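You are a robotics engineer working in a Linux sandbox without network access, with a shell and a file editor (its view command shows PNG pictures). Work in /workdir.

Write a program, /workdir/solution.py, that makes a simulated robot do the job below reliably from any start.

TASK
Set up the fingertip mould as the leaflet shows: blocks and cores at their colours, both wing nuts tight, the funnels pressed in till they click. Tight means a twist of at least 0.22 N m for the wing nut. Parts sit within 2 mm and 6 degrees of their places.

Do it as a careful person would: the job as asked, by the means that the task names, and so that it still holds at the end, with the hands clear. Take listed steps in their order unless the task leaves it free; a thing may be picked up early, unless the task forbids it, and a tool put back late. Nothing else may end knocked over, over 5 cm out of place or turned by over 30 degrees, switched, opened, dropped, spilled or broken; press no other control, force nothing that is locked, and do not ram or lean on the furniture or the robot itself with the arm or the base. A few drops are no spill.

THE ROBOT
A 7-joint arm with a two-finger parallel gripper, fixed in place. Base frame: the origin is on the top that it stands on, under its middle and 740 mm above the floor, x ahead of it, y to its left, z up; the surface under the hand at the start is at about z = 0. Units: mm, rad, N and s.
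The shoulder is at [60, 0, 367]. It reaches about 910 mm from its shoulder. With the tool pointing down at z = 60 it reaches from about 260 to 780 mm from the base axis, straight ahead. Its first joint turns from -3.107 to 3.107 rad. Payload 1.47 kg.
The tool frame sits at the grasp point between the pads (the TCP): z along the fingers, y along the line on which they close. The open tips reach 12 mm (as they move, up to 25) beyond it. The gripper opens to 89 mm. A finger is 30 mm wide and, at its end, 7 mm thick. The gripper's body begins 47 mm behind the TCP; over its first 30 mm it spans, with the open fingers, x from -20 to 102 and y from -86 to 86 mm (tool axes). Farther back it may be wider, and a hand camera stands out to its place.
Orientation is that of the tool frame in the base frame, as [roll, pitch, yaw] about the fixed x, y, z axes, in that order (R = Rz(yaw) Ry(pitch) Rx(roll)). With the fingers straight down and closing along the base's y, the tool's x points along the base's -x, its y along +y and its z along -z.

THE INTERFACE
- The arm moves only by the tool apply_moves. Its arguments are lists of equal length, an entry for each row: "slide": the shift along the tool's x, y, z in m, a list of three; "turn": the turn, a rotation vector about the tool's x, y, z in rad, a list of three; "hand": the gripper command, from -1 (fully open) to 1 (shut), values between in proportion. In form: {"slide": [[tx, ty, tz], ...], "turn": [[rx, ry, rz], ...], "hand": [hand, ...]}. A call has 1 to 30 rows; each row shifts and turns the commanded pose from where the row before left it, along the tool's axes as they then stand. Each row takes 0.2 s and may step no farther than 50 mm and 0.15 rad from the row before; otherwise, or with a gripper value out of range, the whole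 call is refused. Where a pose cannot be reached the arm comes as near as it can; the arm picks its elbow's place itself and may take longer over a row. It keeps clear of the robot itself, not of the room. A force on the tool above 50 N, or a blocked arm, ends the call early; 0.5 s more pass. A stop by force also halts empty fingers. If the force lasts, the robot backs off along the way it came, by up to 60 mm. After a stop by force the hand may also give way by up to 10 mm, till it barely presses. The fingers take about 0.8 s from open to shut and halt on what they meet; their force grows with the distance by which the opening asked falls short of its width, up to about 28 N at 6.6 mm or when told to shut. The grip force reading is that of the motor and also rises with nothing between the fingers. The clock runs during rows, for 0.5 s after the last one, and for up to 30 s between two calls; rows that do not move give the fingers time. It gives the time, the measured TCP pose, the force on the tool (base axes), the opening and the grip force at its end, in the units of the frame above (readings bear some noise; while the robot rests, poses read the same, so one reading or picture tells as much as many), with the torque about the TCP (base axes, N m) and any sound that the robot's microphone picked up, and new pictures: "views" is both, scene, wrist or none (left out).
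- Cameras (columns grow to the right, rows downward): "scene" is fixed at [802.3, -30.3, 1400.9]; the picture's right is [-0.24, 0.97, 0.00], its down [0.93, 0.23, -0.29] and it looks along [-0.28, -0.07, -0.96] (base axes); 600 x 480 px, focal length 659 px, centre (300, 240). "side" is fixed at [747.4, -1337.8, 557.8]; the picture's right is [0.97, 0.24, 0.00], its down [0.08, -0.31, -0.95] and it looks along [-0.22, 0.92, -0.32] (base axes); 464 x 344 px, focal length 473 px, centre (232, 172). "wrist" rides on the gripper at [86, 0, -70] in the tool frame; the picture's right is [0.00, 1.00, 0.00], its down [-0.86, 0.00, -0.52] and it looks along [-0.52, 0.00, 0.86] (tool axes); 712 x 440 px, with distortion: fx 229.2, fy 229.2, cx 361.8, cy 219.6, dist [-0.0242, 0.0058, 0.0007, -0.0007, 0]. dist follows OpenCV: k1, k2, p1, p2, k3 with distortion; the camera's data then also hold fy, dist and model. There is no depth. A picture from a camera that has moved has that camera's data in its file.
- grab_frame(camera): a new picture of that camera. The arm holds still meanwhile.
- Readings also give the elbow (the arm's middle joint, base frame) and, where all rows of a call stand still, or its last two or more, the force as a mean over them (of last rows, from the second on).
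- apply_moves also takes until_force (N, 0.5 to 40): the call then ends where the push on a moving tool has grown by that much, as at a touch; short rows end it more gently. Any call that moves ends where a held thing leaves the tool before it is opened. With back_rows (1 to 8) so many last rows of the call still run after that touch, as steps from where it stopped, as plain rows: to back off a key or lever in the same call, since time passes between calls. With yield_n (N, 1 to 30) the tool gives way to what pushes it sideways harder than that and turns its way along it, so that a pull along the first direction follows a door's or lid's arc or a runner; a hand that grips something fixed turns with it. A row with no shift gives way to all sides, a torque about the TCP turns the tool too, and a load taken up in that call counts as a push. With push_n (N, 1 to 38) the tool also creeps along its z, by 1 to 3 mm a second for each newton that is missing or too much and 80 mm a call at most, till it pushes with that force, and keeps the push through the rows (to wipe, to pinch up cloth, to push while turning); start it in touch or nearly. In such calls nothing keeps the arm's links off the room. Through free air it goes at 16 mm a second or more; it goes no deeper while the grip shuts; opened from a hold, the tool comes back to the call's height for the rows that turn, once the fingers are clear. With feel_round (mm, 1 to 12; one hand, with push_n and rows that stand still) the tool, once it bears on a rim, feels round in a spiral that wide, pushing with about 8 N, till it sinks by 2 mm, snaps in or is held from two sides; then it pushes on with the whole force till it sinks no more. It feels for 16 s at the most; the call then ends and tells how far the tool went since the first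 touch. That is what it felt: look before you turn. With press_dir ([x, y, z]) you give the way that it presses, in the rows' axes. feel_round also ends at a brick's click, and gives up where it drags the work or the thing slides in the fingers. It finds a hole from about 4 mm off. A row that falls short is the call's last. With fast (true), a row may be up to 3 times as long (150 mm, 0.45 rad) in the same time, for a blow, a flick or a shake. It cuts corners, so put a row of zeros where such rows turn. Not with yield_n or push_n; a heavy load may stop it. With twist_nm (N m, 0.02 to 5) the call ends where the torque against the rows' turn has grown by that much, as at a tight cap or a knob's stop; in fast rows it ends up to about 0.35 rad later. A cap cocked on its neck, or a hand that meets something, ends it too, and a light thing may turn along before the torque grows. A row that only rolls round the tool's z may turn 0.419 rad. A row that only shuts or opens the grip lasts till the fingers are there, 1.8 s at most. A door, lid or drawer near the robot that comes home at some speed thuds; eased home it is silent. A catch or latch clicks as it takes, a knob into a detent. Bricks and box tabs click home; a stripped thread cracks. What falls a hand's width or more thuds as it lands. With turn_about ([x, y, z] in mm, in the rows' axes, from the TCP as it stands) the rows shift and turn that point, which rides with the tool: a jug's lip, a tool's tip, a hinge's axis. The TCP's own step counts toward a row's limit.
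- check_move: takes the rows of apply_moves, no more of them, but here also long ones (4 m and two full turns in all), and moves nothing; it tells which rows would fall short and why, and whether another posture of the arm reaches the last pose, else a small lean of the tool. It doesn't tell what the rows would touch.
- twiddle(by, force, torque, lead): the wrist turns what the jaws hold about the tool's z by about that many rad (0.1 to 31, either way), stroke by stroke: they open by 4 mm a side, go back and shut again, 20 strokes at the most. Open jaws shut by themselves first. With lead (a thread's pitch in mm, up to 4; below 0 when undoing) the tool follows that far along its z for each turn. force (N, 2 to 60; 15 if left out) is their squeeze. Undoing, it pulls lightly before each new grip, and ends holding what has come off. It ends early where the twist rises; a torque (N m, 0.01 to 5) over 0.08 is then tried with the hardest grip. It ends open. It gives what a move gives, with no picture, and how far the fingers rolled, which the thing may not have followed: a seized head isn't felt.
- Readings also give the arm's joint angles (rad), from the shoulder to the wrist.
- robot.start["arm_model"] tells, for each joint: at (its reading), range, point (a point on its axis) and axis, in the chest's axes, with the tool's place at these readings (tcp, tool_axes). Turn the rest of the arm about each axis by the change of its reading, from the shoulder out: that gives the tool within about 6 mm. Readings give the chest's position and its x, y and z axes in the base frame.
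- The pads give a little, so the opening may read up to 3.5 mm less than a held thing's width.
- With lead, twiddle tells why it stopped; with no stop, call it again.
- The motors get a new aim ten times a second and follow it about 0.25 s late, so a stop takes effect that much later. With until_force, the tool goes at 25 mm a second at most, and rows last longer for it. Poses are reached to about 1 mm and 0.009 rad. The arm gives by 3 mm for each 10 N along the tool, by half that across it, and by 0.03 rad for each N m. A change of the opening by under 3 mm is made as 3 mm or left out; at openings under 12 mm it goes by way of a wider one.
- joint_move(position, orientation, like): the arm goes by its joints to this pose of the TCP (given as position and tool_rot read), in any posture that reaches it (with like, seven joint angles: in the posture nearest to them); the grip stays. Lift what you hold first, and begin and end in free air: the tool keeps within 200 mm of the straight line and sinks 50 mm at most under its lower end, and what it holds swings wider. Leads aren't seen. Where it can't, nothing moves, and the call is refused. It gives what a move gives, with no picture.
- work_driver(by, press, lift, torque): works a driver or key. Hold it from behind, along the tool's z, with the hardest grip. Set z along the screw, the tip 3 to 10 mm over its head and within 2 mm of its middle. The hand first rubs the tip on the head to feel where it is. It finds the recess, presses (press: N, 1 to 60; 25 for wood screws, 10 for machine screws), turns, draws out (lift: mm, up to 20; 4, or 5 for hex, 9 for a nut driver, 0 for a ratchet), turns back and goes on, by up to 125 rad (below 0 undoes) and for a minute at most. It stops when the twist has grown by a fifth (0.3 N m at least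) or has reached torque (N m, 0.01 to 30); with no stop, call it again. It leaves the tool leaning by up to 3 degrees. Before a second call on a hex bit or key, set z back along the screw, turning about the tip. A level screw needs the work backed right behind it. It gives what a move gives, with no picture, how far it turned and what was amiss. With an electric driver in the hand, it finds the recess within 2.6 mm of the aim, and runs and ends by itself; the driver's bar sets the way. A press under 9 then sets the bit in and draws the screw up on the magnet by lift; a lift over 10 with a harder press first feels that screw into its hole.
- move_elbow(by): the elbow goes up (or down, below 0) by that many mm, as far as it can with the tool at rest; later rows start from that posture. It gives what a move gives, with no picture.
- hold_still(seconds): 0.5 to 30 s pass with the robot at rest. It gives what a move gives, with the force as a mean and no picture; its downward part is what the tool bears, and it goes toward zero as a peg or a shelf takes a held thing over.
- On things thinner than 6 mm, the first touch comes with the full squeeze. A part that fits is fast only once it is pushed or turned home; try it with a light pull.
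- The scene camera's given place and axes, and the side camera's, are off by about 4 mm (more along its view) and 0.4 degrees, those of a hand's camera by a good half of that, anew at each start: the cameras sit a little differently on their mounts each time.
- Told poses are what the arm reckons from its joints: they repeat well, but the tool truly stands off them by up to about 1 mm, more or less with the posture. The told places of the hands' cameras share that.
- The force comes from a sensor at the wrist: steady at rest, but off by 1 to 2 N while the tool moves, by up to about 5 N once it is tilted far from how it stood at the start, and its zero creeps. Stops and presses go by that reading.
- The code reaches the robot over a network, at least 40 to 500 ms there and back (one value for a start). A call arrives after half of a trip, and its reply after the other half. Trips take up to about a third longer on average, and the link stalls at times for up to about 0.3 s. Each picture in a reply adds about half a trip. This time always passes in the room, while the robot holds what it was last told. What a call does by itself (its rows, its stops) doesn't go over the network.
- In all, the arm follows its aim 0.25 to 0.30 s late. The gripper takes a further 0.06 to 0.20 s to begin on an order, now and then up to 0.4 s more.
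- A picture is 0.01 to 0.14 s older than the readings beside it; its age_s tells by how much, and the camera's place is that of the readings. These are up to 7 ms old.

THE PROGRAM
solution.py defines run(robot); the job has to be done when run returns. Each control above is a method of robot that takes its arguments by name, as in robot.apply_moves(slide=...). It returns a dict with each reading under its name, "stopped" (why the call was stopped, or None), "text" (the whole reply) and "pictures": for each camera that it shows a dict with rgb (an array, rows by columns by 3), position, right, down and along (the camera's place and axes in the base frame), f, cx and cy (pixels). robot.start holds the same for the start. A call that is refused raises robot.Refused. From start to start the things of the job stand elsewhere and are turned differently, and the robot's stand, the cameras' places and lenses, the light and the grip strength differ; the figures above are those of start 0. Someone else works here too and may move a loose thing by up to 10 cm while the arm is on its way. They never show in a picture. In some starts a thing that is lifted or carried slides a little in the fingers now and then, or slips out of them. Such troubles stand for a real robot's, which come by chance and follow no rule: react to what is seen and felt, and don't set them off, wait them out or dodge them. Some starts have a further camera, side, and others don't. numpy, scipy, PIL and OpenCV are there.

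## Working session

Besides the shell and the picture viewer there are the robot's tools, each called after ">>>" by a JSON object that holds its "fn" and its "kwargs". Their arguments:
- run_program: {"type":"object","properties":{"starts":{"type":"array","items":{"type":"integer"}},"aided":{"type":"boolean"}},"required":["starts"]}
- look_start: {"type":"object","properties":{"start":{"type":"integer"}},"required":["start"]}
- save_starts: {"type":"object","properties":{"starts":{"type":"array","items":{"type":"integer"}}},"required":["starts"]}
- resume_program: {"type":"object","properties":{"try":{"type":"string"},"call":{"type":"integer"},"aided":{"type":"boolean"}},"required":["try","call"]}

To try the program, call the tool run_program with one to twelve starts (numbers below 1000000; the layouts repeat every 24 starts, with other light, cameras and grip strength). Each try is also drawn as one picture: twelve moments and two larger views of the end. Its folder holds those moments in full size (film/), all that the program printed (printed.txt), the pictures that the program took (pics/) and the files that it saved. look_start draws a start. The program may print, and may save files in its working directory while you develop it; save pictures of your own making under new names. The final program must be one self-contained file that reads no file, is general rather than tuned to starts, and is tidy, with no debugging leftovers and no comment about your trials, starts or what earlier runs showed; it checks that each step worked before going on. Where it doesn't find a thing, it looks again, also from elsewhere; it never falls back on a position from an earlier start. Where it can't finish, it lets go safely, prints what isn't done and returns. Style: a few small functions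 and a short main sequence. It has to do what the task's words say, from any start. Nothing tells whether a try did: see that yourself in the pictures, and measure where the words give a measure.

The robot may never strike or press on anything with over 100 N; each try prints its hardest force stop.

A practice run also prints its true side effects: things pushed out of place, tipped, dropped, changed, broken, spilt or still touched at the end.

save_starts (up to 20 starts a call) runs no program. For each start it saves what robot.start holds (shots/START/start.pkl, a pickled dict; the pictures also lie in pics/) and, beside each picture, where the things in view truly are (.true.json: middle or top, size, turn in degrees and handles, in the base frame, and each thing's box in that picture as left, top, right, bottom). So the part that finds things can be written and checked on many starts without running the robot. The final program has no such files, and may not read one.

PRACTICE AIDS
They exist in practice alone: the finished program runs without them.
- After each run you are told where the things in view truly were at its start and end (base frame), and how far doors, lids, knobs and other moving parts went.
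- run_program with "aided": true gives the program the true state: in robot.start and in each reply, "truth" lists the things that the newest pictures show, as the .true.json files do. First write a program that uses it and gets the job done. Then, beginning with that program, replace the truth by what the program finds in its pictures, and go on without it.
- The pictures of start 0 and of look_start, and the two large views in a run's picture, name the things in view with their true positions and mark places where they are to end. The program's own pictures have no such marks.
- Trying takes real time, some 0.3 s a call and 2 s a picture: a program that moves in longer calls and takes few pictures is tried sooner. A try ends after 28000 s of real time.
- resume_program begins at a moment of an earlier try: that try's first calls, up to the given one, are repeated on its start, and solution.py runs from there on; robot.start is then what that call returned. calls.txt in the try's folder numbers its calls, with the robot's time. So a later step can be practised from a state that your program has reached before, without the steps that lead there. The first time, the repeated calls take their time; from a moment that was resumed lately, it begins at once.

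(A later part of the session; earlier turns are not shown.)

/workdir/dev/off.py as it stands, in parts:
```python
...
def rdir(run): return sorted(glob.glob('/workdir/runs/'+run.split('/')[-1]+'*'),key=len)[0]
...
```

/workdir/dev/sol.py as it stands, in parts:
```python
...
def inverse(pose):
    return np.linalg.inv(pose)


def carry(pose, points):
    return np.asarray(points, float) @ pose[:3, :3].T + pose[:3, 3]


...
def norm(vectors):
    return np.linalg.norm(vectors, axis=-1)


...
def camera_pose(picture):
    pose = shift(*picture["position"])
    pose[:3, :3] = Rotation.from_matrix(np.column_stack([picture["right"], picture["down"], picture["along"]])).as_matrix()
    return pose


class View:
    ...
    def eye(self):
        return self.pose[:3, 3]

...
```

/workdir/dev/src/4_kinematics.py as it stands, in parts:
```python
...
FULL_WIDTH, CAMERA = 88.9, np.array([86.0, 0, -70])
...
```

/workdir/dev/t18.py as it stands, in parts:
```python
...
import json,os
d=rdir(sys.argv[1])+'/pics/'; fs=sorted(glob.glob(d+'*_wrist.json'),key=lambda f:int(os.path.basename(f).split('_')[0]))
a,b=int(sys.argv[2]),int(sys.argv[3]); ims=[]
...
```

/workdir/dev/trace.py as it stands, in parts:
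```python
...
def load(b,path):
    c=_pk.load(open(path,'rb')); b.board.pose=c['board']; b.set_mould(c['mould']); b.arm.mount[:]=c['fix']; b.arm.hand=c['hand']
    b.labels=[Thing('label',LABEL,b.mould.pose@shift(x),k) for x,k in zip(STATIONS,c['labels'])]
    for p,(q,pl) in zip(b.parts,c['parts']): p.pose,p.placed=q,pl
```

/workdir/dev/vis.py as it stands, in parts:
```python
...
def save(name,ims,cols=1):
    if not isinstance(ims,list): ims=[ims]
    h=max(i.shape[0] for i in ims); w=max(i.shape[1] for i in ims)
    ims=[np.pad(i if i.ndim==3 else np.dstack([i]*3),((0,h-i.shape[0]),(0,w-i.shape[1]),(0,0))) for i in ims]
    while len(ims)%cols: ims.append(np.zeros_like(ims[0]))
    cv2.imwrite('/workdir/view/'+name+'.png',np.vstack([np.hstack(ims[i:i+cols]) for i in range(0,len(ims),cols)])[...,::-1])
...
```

```bash
cd /workdir; cat dev/src/8_skills.py; cat dev/src/7_planning.py
```

```text
# ------------------------------------------------------------------------------------ skills

def distance(part, pose, other):
    """How far the part's corners lie apart in two poses, at most."""
    return norm(carry(pose, part.shape.corners) - carry(other, part.shape.corners)).max()


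class Hand:
    """Picking parts up and putting them down.

    held is the pose of the part in the tool's frame, and sighted the pose that suits its picture there best;
    a slide in the fingers is told by how the latter changes, and sure whether any pose suits the picture.
    origin is where the part was taken from.
    """

    def __init__(self, arm, bench):
        self.arm, self.bench = arm, bench
        self.part = self.held = self.sighted = self.origin = self.plan = None
        self.engaged, self.sure, self.opening = False, False, FULL_WIDTH

    def space(self):
        return self.bench.space(self.part, load=self.part and self.part.at(self.held))

    def reach(self, path):
        """Bring the tool to the last pose of a path, in a posture that suits all of it."""
        space = self.space()
        for _ in range(3):
            _, joints = space.posture(path, self.arm.joints)
            if joints is not None and self.arm.travel(joints, space):
                return
        raise Trouble("there is no free way for the arm")

    def come_to(self, tools, opening):
        """Bring the fingers, that far open, before the handiest of these poses; return that pose."""
        space = self.space()
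        tool = min(tools, key=lambda tool: space.posture(pick_path(tool), self.arm.joints)[0])
        self.arm.open_to(opening)
        self.reach(pick_path(tool))
        self.engaged, self.opening = True, opening
        return tool

    def choose(self, part, goals, *gone, limit=9.0):
        """The plan that takes the part to a goal or, if that costs over the limit, to where it can be taken better."""
        space = self.bench.space(part, *gone)
        plan = plan_transfer(part, goals, space)
        for stages in part.kind.stages:
            if plan is None or plan.cost > limit:
                staged = plan_transfer(part, staging_goals(part, stages, space, self.bench.mould), space)
                if staged:
                    return staged if plan is None or staged.cost < plan.cost else plan
        return plan

    def take(self, part, goals, limit):
        """Get the part into the fingers for one of the goals, or else one step nearer to that; tell if it is held."""
        self.plan = self.choose(part, goals, limit=limit)
        if self.plan is None:
            self.make_room(part)
        elif self.approach(part):
            self.pick(part)
            if self.plan.goal in goals:
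                return True
            self.set_down()
        return False

    def make_room(self, part):
        """Put aside a neighbour that is in the way of the fingers, or else draw the part into the open."""
        for other in self.bench.neighbours(part, 45):
            if other.shape.radius < 100 and self.choose(part, [], other) and self.choose(other, []):
                self.bench.inspect(other)
                self.plan = self.choose(other, [])
                if self.plan and self.approach(other):
                    self.pick(other)
                    self.set_down()
                return
        self.drag(part)

    def drag(self, part):
        """Draw a part over the table with the shut fingertips lightly on its top."""
        arm, path = self.arm, plan_drag(part, self.bench.space(part))
        if path is None:
            raise Trouble("there is no way to take it")
        part.trail += (part.middle,)
        arm.open_to(0)
        self.reach(path)
        self.lower(path[2], 10, -3, 3.0)
        arm.push(6, 4)
        arm.push(6, 18, (path[1] - path[2])[:3, 3])
        arm.move(shift(z=12) @ arm.aim)
        arm.move(arm.aim @ shift(z=-APPROACH))

    def approach(self, part):
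        """Bring the open fingers before the part; tell whether a look from there shows it still in its place."""
        part.tried += (part.pose @ self.plan.grasp,)
        self.come_to(part.tried[-1:], self.plan.opening)
        before = part.pose
        seen = self.bench.confirm(part, [self.arm.look()], (3, 3, 0.4, 0.01, 0.01, 0.05))
        lay_flat(part, self.bench.things(part))
        self.engaged = seen and distance(part, before, part.pose) < 3
        return self.engaged

    def pick(self, part):
        arm, tool = self.arm, part.pose @ self.plan.grasp
        arm.move(tool @ shift(z=-40))
        if arm.move(tool, step=8, until_force=6) and norm(offset(arm.pose, tool)[:3]) > 2.5:
            raise Trouble("the fingers met something beside it")
        arm.open_to(0)
        if not -4.5 < arm.width - self.plan.width < 3:
            raise Trouble("the fingers missed it")
        self.part, self.origin, arm.load_width = part, part.pose, arm.width
        self.held = self.sighted = shift(*carry(inverse(arm.pose), tool[:3, 3]) * [1, 0, 1]) @ inverse(self.plan.grasp)
        self.check_hold((0.7, 0.2, 0.7, 0.005, 0.02, 0.005))
        overhangs = Space(arm.kinematics, self.bench.frame + self.bench.easel, part.at(self.held))
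        for pose in way_out(overhangs, arm.aim, arm.width):
            if arm.move(pose, step=10, until_force=20):
                raise Trouble("it is caught")

    def check_hold(self, leeway=(0.15, 0.15, 0.15, 0.001, 0.001, 0.001)):
        """Look whether the part has moved in the fingers by more than the leeway, and return that view.

        One picture cannot tell a move along the line of sight from none, so a move has to suit it much better.
        """
        arm, view, others = self.arm, self.arm.look(), self.bench.things(self.part)
        pads = arm.pose @ shift(z=fingertip(arm.width) - 8)
        downhill = pads @ turn(Y * np.arctan2(-pads[2, 0], -pads[2, 2]))

        def suit(handicap, slide, spread, reaches):
            load = self.part.expected_at(shift(*slide * downhill[:3, 2]) @ arm.pose @ self.sighted)
            return fit(load, [view], spread, others, reaches, downhill), handicap, inverse(arm.pose) @ load.pose

        guesses = [suit(0, 0, leeway, (3, 2, 1.5))]
        if guesses[0][0] < 0.6:
            guesses += [suit(0.2, slide, (0.2, 0.15, 2, 0.001, 0.01, 0.001), (4, 3, 2, 1.5)) for slide in range(3, 20, 4)]
            guesses += [suit(0.26, 0, (2, 0.2, 4, 0.01, 0.1, 0.01), (14, 6, 4, 3, 2, 1.5))]
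        _, moved, sighted = max(guesses, key=lambda guess: guess[0] - guess[1])
        if moved:
            self.held = sighted @ inverse(self.sighted) @ self.held
        self.sighted, self.sure = sighted, any(merit > 0.33 for merit, _, _ in guesses)
        return view

    def hover(self, support=None):
        """Bring the part above its goal and line it up by sight; return the tool's pose for the goal."""
        goal = self.plan.goal
        self.reach(place_path(goal.pose @ inverse(self.held), goal.depth))
        view, pose = self.check_hold(), goal.pose
        if support:
            seen = support.at(support.pose)
            if fit(seen, [view], [1, 1, 0.4, 0.001, 0.001, 0.002], self.bench.things(support), (4, 3, 2, 1.5)) > 0.4:
                pose = seen.pose @ inverse(support.pose) @ pose
        return pose @ inverse(self.held)

    def lower(self, tool, start, end=-2.5, force=6.0):
        """Go gently down between two heights above a pose, till something is felt; tell the height reached."""
        self.arm.move(shift(z=start) @ tool, step=6, until_force=force + 4)
        if not self.arm.reply["stopped"]:
            self.arm.move(shift(z=end) @ tool, step=1.5, until_force=force)
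        return self.arm.pose[2, 3] - tool[2, 3]

    def set_down(self):
        """Put the part down at the plan's goal, on the open table."""
        tool = self.hover()
        self.lower(tool, 6 if self.sure else 22, force=4.0)
        self.let_go()

    def let_go(self):
        self.withdraw(self.plan.release)

    def withdraw(self, width):
        """Open the fingers that far and draw them back."""
        arm = self.arm
        if self.part:
            self.part.pose, self.part = arm.pose @ self.held, None
        arm.open_to(width)
        self.engaged = False
        arm.move(arm.aim @ shift(z=-APPROACH), step=15)

    def recover(self):
        """After a trouble: put back what is still held, and get the empty hand clear."""
        arm = self.arm
        if arm.load_width:
            self.plan.goal = Goal(self.origin, 30)
            arm.move(shift(z=45) @ arm.aim, step=10, until_force=20)
            self.set_down()
        elif self.engaged:
            self.withdraw(self.opening)
# ---------------------------------------------------------------------------------- planning

SIDESTEPS, DEPTHS = np.arange(-12, 12.1, 2), np.arange(-12, 27, 0.5)
APPROACH, MOST_LEAN = 60.0, 64 * DEG


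@dataclass(eq=False)
class Goal:
    """Where a part is to be let go, how far above that it first meets its seat, and whether a loose hold will do."""
    pose: np.ndarray
    depth: float = 9.0
    cost: float = 0.0
    rough: bool = False


@dataclass
class Seat:
    """A part's place on a support, how far above it the part begins to engage, and whether any heading will do."""
    support: Thing
    place: np.ndarray
    depth: float
    round: bool = False

    def goals(self, part):
        return [Goal(shift(z=drop) @ pose, self.depth - drop, 0.2 * (drop - part.kind.drops[0])) for drop in part.kind.drops
                for pose in around(self.support.pose @ self.place, 12 if self.round else part.kind.turns)]

    def nearest(self, part):
        """The part's right pose that is most like its present one."""
        poses = around(self.support.pose @ self.place, 180 if self.round else part.kind.turns)
        return max(poses, key=lambda pose: np.sum(pose[:3, :3] * part.pose[:3, :3]))

    def holds(self, part):
        right = part.at(self.nearest(part))
        return norm(part.middle - right.middle) < 1.8 and norm(offset(part.pose, right.pose)[3:]) < min(5 * DEG, 3 / part.shape.radius)


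@dataclass
class Plan:
    """One way to take a part to a goal; grasp is the tool's pose in the part's frame."""
    cost: float
    grasp: np.ndarray
    width: float
    opening: float
    release: float
    goal: Goal


def grips(part):
    """Frames in the part from which fingers may close on it: on a pinch's patch, leaning about its axis."""
    for pinch, side, angle in product(part.kind.pinches, (1, -1), np.arange(0, 360, 7.5) * DEG):
        frame = shift(*pinch.patch.mean(0))
        frame[:3, :3] = np.column_stack([np.cross(side * pinch.axis, -pinch.up), side * pinch.axis, -pinch.up])
        yield pinch, frame @ turn(Y * angle)


def lean_cost(tool):
    """Upright is best for the hand; leaning, it does best with the camera on top and the fingers level."""
    lean = np.arccos(np.clip(-tool[2, 2], -1, 1))
    if lean > MOST_LEAN or abs(tool[2, 1]) > 0.55:
        return np.inf
    return 0.3 * lean + 0.8 * lean ** 2 + 0.6 * min(0, tool[2, 0]) ** 2 + 4 * tool[2, 1] ** 2


def repeat_cost(tool, tried):
    """What has been tried at the same spot has failed, or the part would not be there any more."""
    return 2 * sum(norm(tool[:3, 3] - other[:3, 3]) < 40 and np.sum(tool[:3, :3] * other[:3, :3]) > 2.9 for other in tried)


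def hold_costs(pinch, frame):
    """How poorly the pads cover the patch, for each sidestep and depth of the fingers."""
    x, _, z = carry(inverse(frame), pinch.patch).T

    def cover(edge):
        across, along = ((15 - abs(x - SIDESTEPS[:, None])) / edge).clip(0, 1), ((DEPTHS[:, None] - z) / edge).clip(0, 1)
        return (across[:, None] * along).min(2) if pinch.grazes else across @ along.T / len(x)

    firm, centred = np.minimum(cover(4.5) / pinch.enough, 1), np.minimum(cover(11) / pinch.enough, 1.3)
    return np.where(firm > 0.3, 6 * (1 - firm) + 1.3 - centred + 0.002 * SIDESTEPS[:, None] ** 2 + 0.005 * DEPTHS, np.inf)


def swept_boxes(width, opening, inner_margin=1.3):
    """The room that the hand needs as it closes, with safety margins, measured from its fingertips."""
    boxes = hand_boxes(opening)
    boxes[:8, 1, 2] += fingertip(width) - fingertip(opening)
    boxes += np.array([1.3, 1.3, 2, 2, 3, 3, 4, 4, 6, 6, 6])[:, None, None] * [[-1], [1]] - Z * fingertip(width)
    boxes[0:6:2, 0, 1], boxes[1:6:2, 1, 1] = width / 2 - inner_margin, inner_margin - width / 2
    return boxes


def free_depths(points, frame, boxes, floor=None):
    """For each sidestep and depth, whether the boxes can come in along the frame's z without meeting a point or the floor."""
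    local, limit = carry(inverse(frame), points), np.full(len(SIDESTEPS), np.inf)
    if floor is not None:
        limit = (Space.heights(frame, boxes).min() + SIDESTEPS * frame[2, 0] - floor) / -frame[2, 2]
    for low, high in boxes:
        x, _, z = local[((local > low + [SIDESTEPS[0], 0, -APPROACH]) & (local < high + [SIDESTEPS[-1], 0, DEPTHS[-1]])).all(1)].T
        x = x - SIDESTEPS[:, None]
        limit = np.minimum(limit, np.where((x > low[0]) & (x < high[0]), z - high[2], np.inf).min(1, initial=np.inf))
    return DEPTHS <= limit[:, None]


def opening_costs(space, frame, width, margins, floor=0.3):
    """For each sidestep and depth, the cost of the widest of these finger margins that is free, and that opening."""
    points = space.near(frame[:3, 3], 270)
    costs, openings = np.full((2, len(SIDESTEPS), len(DEPTHS)), np.inf)
    for margin, cost in margins:
        free = free_depths(points, frame, swept_boxes(width, width + 2 * margin), floor) & (cost < costs)
        costs[free], openings[free] = cost, width + 2 * margin
    return costs, openings


def pick_path(tool):
    return [tool, tool @ shift(z=-APPROACH)]


def place_path(tool, depth):
    return [tool, tool @ shift(z=-APPROACH), shift(z=depth + 16) @ tool]


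def plan_transfer(part, goals, space):
    """The best way to take the part to one of the goals without a regrasp, or None."""
    takes = [(lean_cost(part.pose @ frame) + pinch.cost + repeat_cost(part.pose @ frame, part.tried), pinch, frame)
             for pinch, frame in grips(part)]
    options = [(cost + lean_cost(goal.pose @ frame) + goal.cost, index, pinch, frame, goal)
               for index, (cost, pinch, frame) in enumerate(takes) if cost < np.inf
               for goal in goals if goal.rough or not pinch.grazes]
    picks, best, least = {}, None, 16.0
    for cost, index, pinch, frame, goal in sorted(options, key=lambda option: option[0]):
        if cost > least:
            break
        if index not in picks:
            costs, openings = opening_costs(space, part.pose @ frame, pinch.width, ((8, 0), (5, 0.4), (2.5, 1.5)),
                                            -2.0 if pinch.grazes else 0.3)
            costs[~free_depths(part.shape.cloud, frame, swept_boxes(pinch.width, pinch.width + 16, -0.5))] = np.inf
            costs += hold_costs(pinch, frame)
            strain = space.posture(pick_path(part.pose @ frame @ shift(z=-12)))[0] if costs.min() < np.inf else np.inf
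            picks[index] = costs, openings, strain
        costs, openings, strain = picks[index]
        if cost + costs.min() + strain > least:
            continue
        if cost + costs.min() + strain + space.posture([goal.pose @ frame @ shift(z=-12)])[0] > least:
            continue
        release_costs, releases = opening_costs(space, goal.pose @ frame, pinch.width, ((5, 0), (2.5, 0.6)))
        costs = costs + release_costs
        i, j = np.unravel_index(costs.argmin(), costs.shape)
        grasp = frame @ shift(SIDESTEPS[i], 0, DEPTHS[j] - fingertip(pinch.width))
        cost += costs[i, j]
        if cost + strain < least + 1:
            cost += space.posture(pick_path(part.pose @ grasp))[0] + space.posture(place_path(goal.pose @ grasp, goal.depth))[0]
            if cost < least:
                best, least = Plan(cost, grasp, pinch.width, openings[i, j], releases[i, j], goal), cost
    return best


def around(pose, count):
    """The pose in so many headings about its own z."""
    return [pose @ turn(Z * 2 * PI * k / count) for k in range(count)]


def crowding(part, spots, space):
    """How poor these spots of the table are for taking a part from, and how much room it would have there."""
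    spots = spots * [1, 1, 0]
    room = cKDTree(space.points[space.points[:, 2] < 150] * [1, 1, 0]).query(spots)[0] - part.shape.radius
    reach = norm(spots - space.kinematics.shoulder * [1, 1, 0])
    return np.maximum(0, 1 - room / 90) ** 2 * 5 + ((reach - 430) / 130) ** 2, room


def staging_goals(part, stages, space, mould):
    """Poses on open spots of the table from which the part is easier to take: upright, or with its top to the robot."""
    spots = carry(mould.pose, box(np.arange(-400, 401, 20), np.arange(-250, -79, 20), [0])) * [1, 1, 0]
    costs, room = crowding(part, spots, space)
    costs = np.where(room > 15, costs + norm(spots - part.middle) / 900, np.inf)
    goals = []
    for _ in range(2):
        spot = spots[costs.argmin()]
        inward = unit((space.kinematics.shoulder - spot) * [1, 1, 0])
        for (tilt, cost), yaw, drop in product(stages.items(), np.arange(0, 360, 30) * DEG, (0, 5)):
            pose = shift(*spot) @ turn(Z * yaw) @ shift(z=drop) @ resting(part.shape, (*tilt, 1, 0))[0]
            cost += costs.min() + 0.25 * drop + (1 - pose[:3, 2] @ inward if max(tilt) > 45 else 0)
            goals += [Goal(same, cost=cost, rough=True) for same in around(pose, min(2, part.kind.turns))]
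        costs[norm(spots - spot) < 150] = np.inf
    return [goal for goal in goals if goal.cost < np.inf]


def plan_drag(part, space):
    """For a part that cannot be gripped: the path on which the shut fingertips draw it into the open, or None."""
    def gap(way):
        return space.gaps(shift(*way) @ part.pose, part.shape.boxes).min()

    def plight(way):
        reach = norm((part.middle + way - space.kinematics.shoulder)[:2])
        return (5 * np.mean(np.maximum(0, 1 - space.tree.query(cloud + way)[0] / 70) ** 2) + ((reach - 430) / 110) ** 2
                + 3 * sum(norm(part.middle + way - place) < 25 for place in part.trail))

    cloud = part.cloud
    top = cloud[np.argmax(cloud[:, 2] - 0.15 * norm(cloud - part.middle))]
    ways = [way for way in ring(35, 0, corners=36) if min(gap(share * way) for share in (0.2, 0.5, 1)) > min(3, gap(0 * way)) - 1]
    tips, options = box((-15, 15), (-7, 7), [fingertip(0)]), []
    for way in sorted(ways, key=plight)[:6:2]:
        for yaw, lean, roll in product(np.arange(0, 360, 30) * DEG, np.array([0, 15, 30, 45, 55]) * DEG, (0, PI / 2, PI, -PI / 2)):
            tool = turn(Z * yaw) @ turn(Y * (PI + lean)) @ turn(Z * roll)
            corners = carry(tool, tips)
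            tool = shift(*top - corners[corners[:, 2] < corners[:, 2].min() + 1].mean(0)) @ tool
            path = [shift(*way + 10 * Z) @ tool @ shift(z=-APPROACH), shift(*way) @ tool, tool, shift(z=10) @ tool @ shift(z=-APPROACH)]
            if all(space.hand_room(pose, 0) > 4 for pose in path):
                options.append((lean + space.posture(path)[0] + plight(way), path))
    cost, path = min(options, key=lambda option: option[0], default=(np.inf, None))
    return path if cost < np.inf else None


def way_out(space, tool, width):
    """Poses that lift the hand and its load: straight up or, from under something, with a step to the side."""
    def cost(path):
        steps = np.vstack([np.linspace(a, b, 4)[1:] for a, b in zip([np.zeros(3)] + path, path)])
        squeeze = sum(max(0, min(6, step[2] / 3) - space.hand_room(shift(*step) @ tool, width)) for step in steps)
        return squeeze + norm(path[1] - path[0]) / 10 + (100 if len(space.kinematics.postures(shift(*path[-1]) @ tool)) == 0 else 0)

    sides = [np.zeros(3)] + [side for length in (20, 40, 65) for side in ring(length, 0, corners=8)]
    paths = [[Z * up, Z * up + side, Z * 45 + side] for side in sides for up in (24, 12, 3)]
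    best = paths[0] if cost(paths[0]) < 2 else min(paths, key=cost)
    return [shift(*step) @ tool for step in (best if best[1][:2].any() else best[2:])]
```

View /workdir/view/a.png

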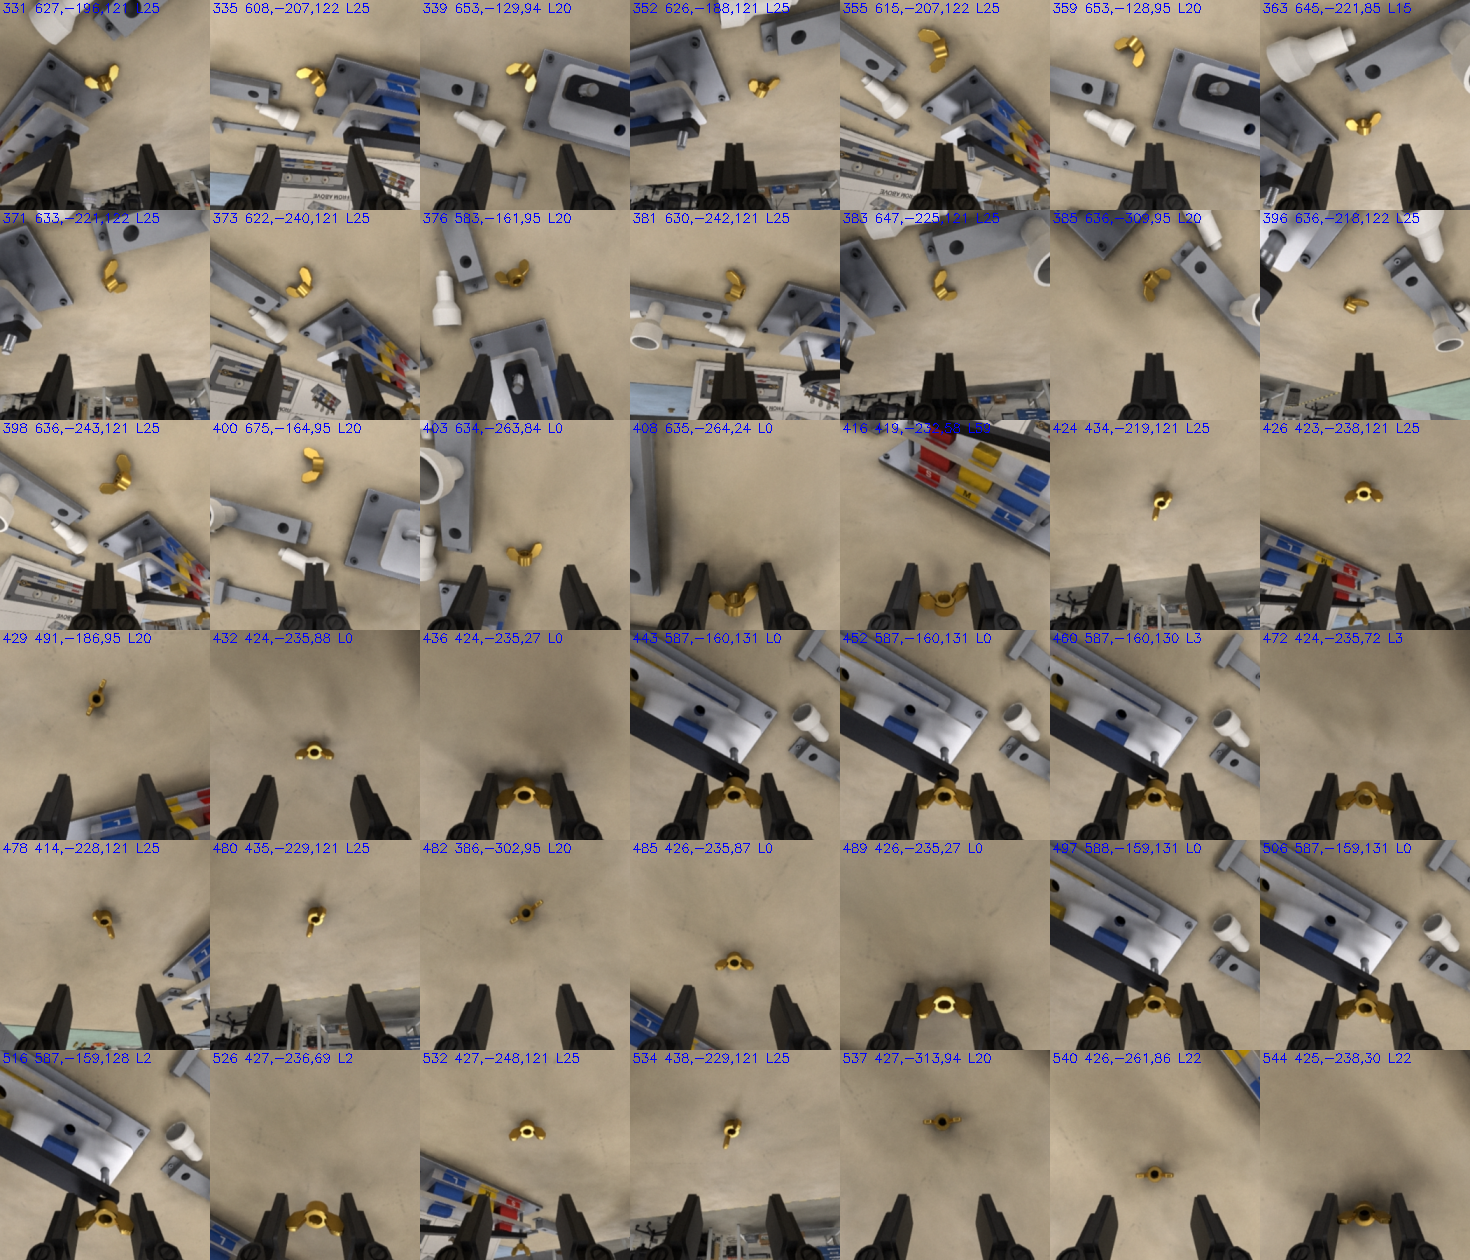

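```bash
cd /workdir/dev; cat > t22.py <<'E'
"plain run: list wrist pictures near a place: t22.py RUN x y r"
from off import *
import json,os
d=rdir(sys.argv[1])+'/pics/'; fs=sorted(glob.glob(d+'*_wrist.json'),key=lambda f:int(os.path.basename(f).split('_')[0]))
x,y,r=map(float,sys.argv[2:5]); ims=[]
M=np.eye(4); M[:3,:3]=np.column_stack([[0,1,0],[-.857,0,-.515],[-.515,0,.857]]); M[:3,3]=CAMERA
for f in fs:
    k=int(os.path.basename(f).split('_')[0])
    t=camera_pose(json.load(open(f)))@inverse(M); lean=np.degrees(np.arccos(np.clip(-t[2,2],-1,1)))
    if norm(t[:2,3]-[x,y])<r and 100<t[2,3]<150 and k>430:
        im=cv2.imread(f[:-4]+'png')[:,:,::-1][225:325,312:412].copy(); im=cv2.resize(im,(200,200),interpolation=cv2.INTER_CUBIC)
        cv2.putText(im,f'{k} {t[0,3]:.1f},{t[1,3]:.1f},{t[2,3]:.0f} L{lean:.0f}',(2,12),0,.40,(0,0,255),1); ims.append(im)
print(len(fs),len(ims)); vis.save('a',ims[:49],7)
E
python t22.py 054_start112 588 -159 32; sed -n '425,480p' ../runs/054_start112/calls.txt | tr '\n' ';'
```

```text
247 39
425 863.9 s apply_moves;426 865.4 s apply_moves;427 867.2 s joint_move;428 868.1 s apply_moves;429 871.5 s joint_move;430 872.4 s apply_moves;431 875.3 s joint_move;432 876.1 s apply_moves;433 878.8 s apply_moves;434 883.3 s joint_move;435 884.2 s apply_moves;436 885.2 s apply_moves;437 887.5 s apply_moves;438 889.4 s apply_moves;439 890.2 s apply_moves;440 892.8 s apply_moves;441 894.5 s joint_move;442 896.3 s joint_move;443 898.1 s joint_move;444 899.9 s joint_move;445 900.9 s joint_move;446 901.7 s apply_moves;447 902.9 s apply_moves;448 903.8 s apply_moves;449 905.4 s apply_moves;450 922.7 s apply_moves;451 923.5 s apply_moves;452 924.5 s joint_move;453 925.4 s joint_move;454 926.3 s joint_move;455 927.1 s apply_moves;456 928.5 s apply_moves;457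 929.4 s apply_moves;458 930.7 s apply_moves;459 948.0 s apply_moves;460 948.8 s apply_moves;461 949.8 s joint_move;462 950.8 s joint_move;463 951.6 s joint_move;464 952.5 s apply_moves;465 953.8 s apply_moves;466 955.0 s apply_moves;467 972.3 s apply_moves;468 973.1 s apply_moves;469 975.6 s apply_moves;470 977.5 s joint_move;471 979.3 s joint_move;472 981.0 s joint_move;473 981.9 s joint_move;474 982.8 s apply_moves;475 985.3 s apply_moves;476 987.1 s apply_moves;477 988.2 s apply_moves;478 989.9 s apply_moves;479 991.4 s joint_move;480 992.3 s apply_moves;
```

View /workdir/view/a.png

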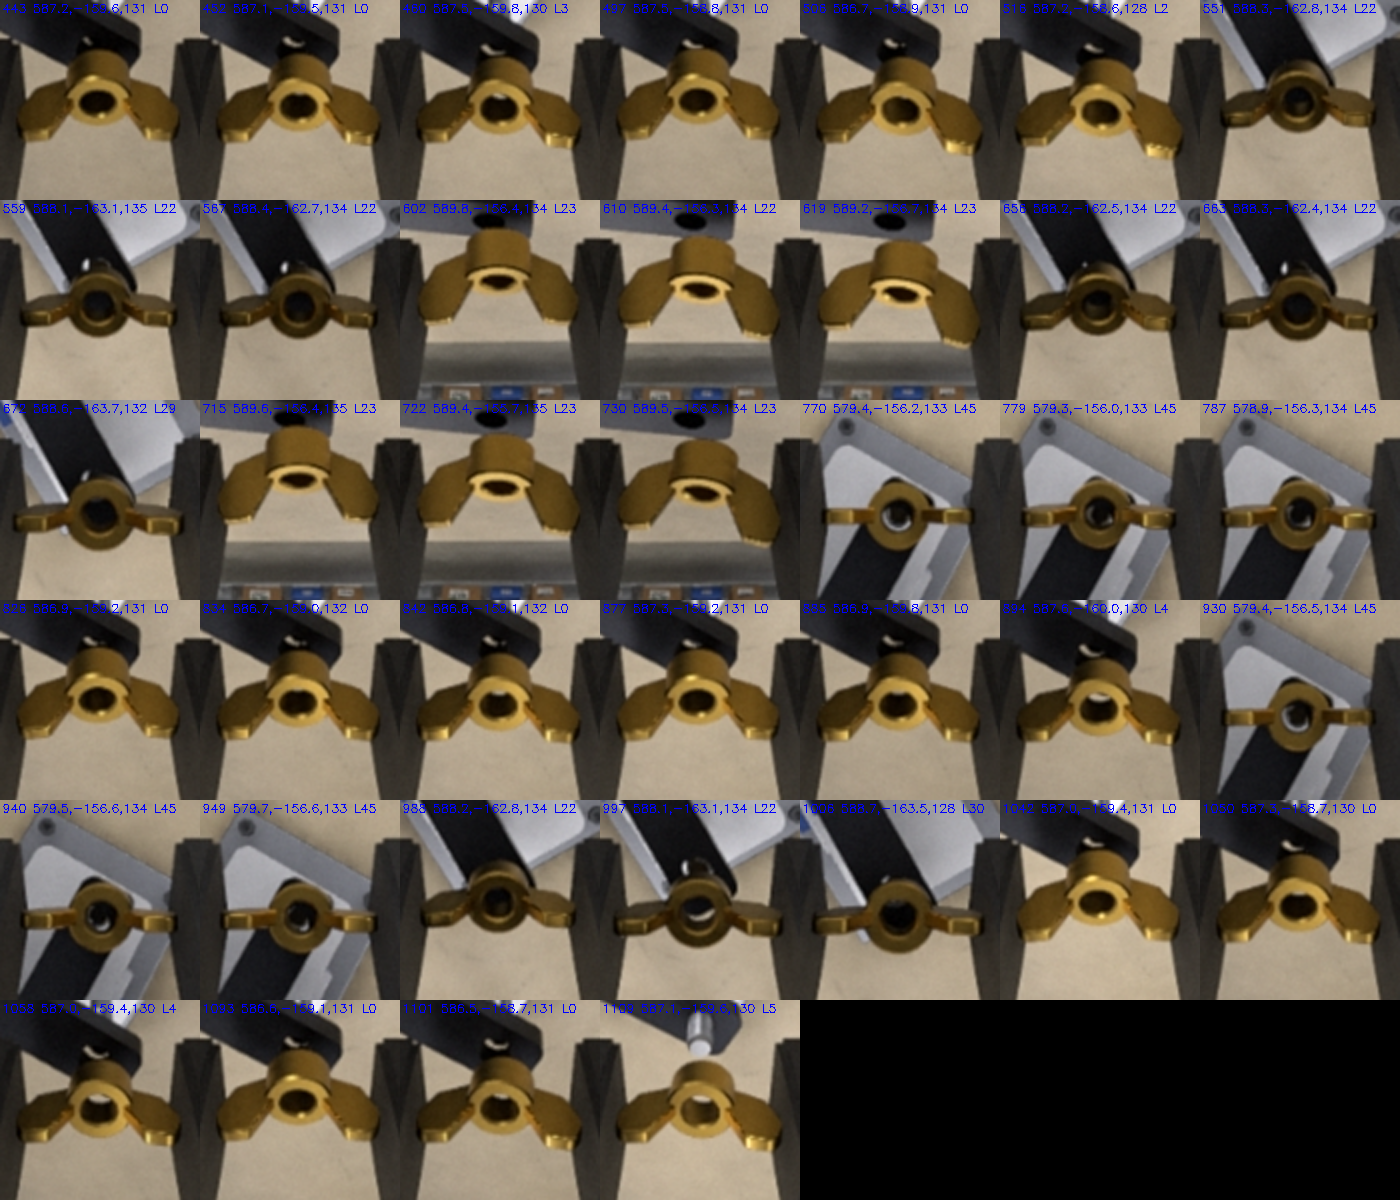

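```bash
cd /workdir/dev; cat > t23.py <<'E'
"plain run: crops round a world point: t23.py RUN x y z halfwidth k..."
from off import *
import json,os
d=rdir(sys.argv[1])+'/pics/'; p=np.array(list(map(float,sys.argv[2:5]))); hw=float(sys.argv[5]); a,b=int(sys.argv[6]),int(sys.argv[7]); ims=[]
fs=sorted(glob.glob(d+'*_wrist.json'),key=lambda f:int(os.path.basename(f).split('_')[0]))
for f in fs:
    k=int(os.path.basename(f).split('_')[0])
    if not a<=k<=b: continue
    j=json.load(open(f)); c=camera_pose(j); q=carry(inverse(c),p)
    if q[2]<30: continue
    (u,v),=cv2.projectPoints(q[None],np.zeros(3),np.zeros(3),np.array([[j['f'],0,j['cx']],[0,j.get('fy',j['f']),j['cy']],[0,0,1.]]),np.array(j['dist']))[0][:,0]
    r=hw*j['f']/q[2]
    if not (10<u<700 and 10<v<430) or norm(q)>330: continue
    im=cv2.imread(f[:-4]+'png')[:,:,::-1]
    s=200/(2*r); A=np.array([[s,0,100-s*u],[0,s,100-s*v]])
    im=cv2.warpAffine(im,A,(200,200),flags=cv2.INTER_CUBIC)
    im=(255*(im/255.)**.7).astype(np.uint8).copy()
    cv2.putText(im,f'{k}',(2,12),0,.45,(0,0,255),1); cv2.circle(im,(100,100),1,(255,0,0),-1); ims.append(im)
print(len(ims)); vis.save('a',ims[:42],7)
E
python t23.py 054_start112 588 -159 80 35 300 500
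```

```text
28
```

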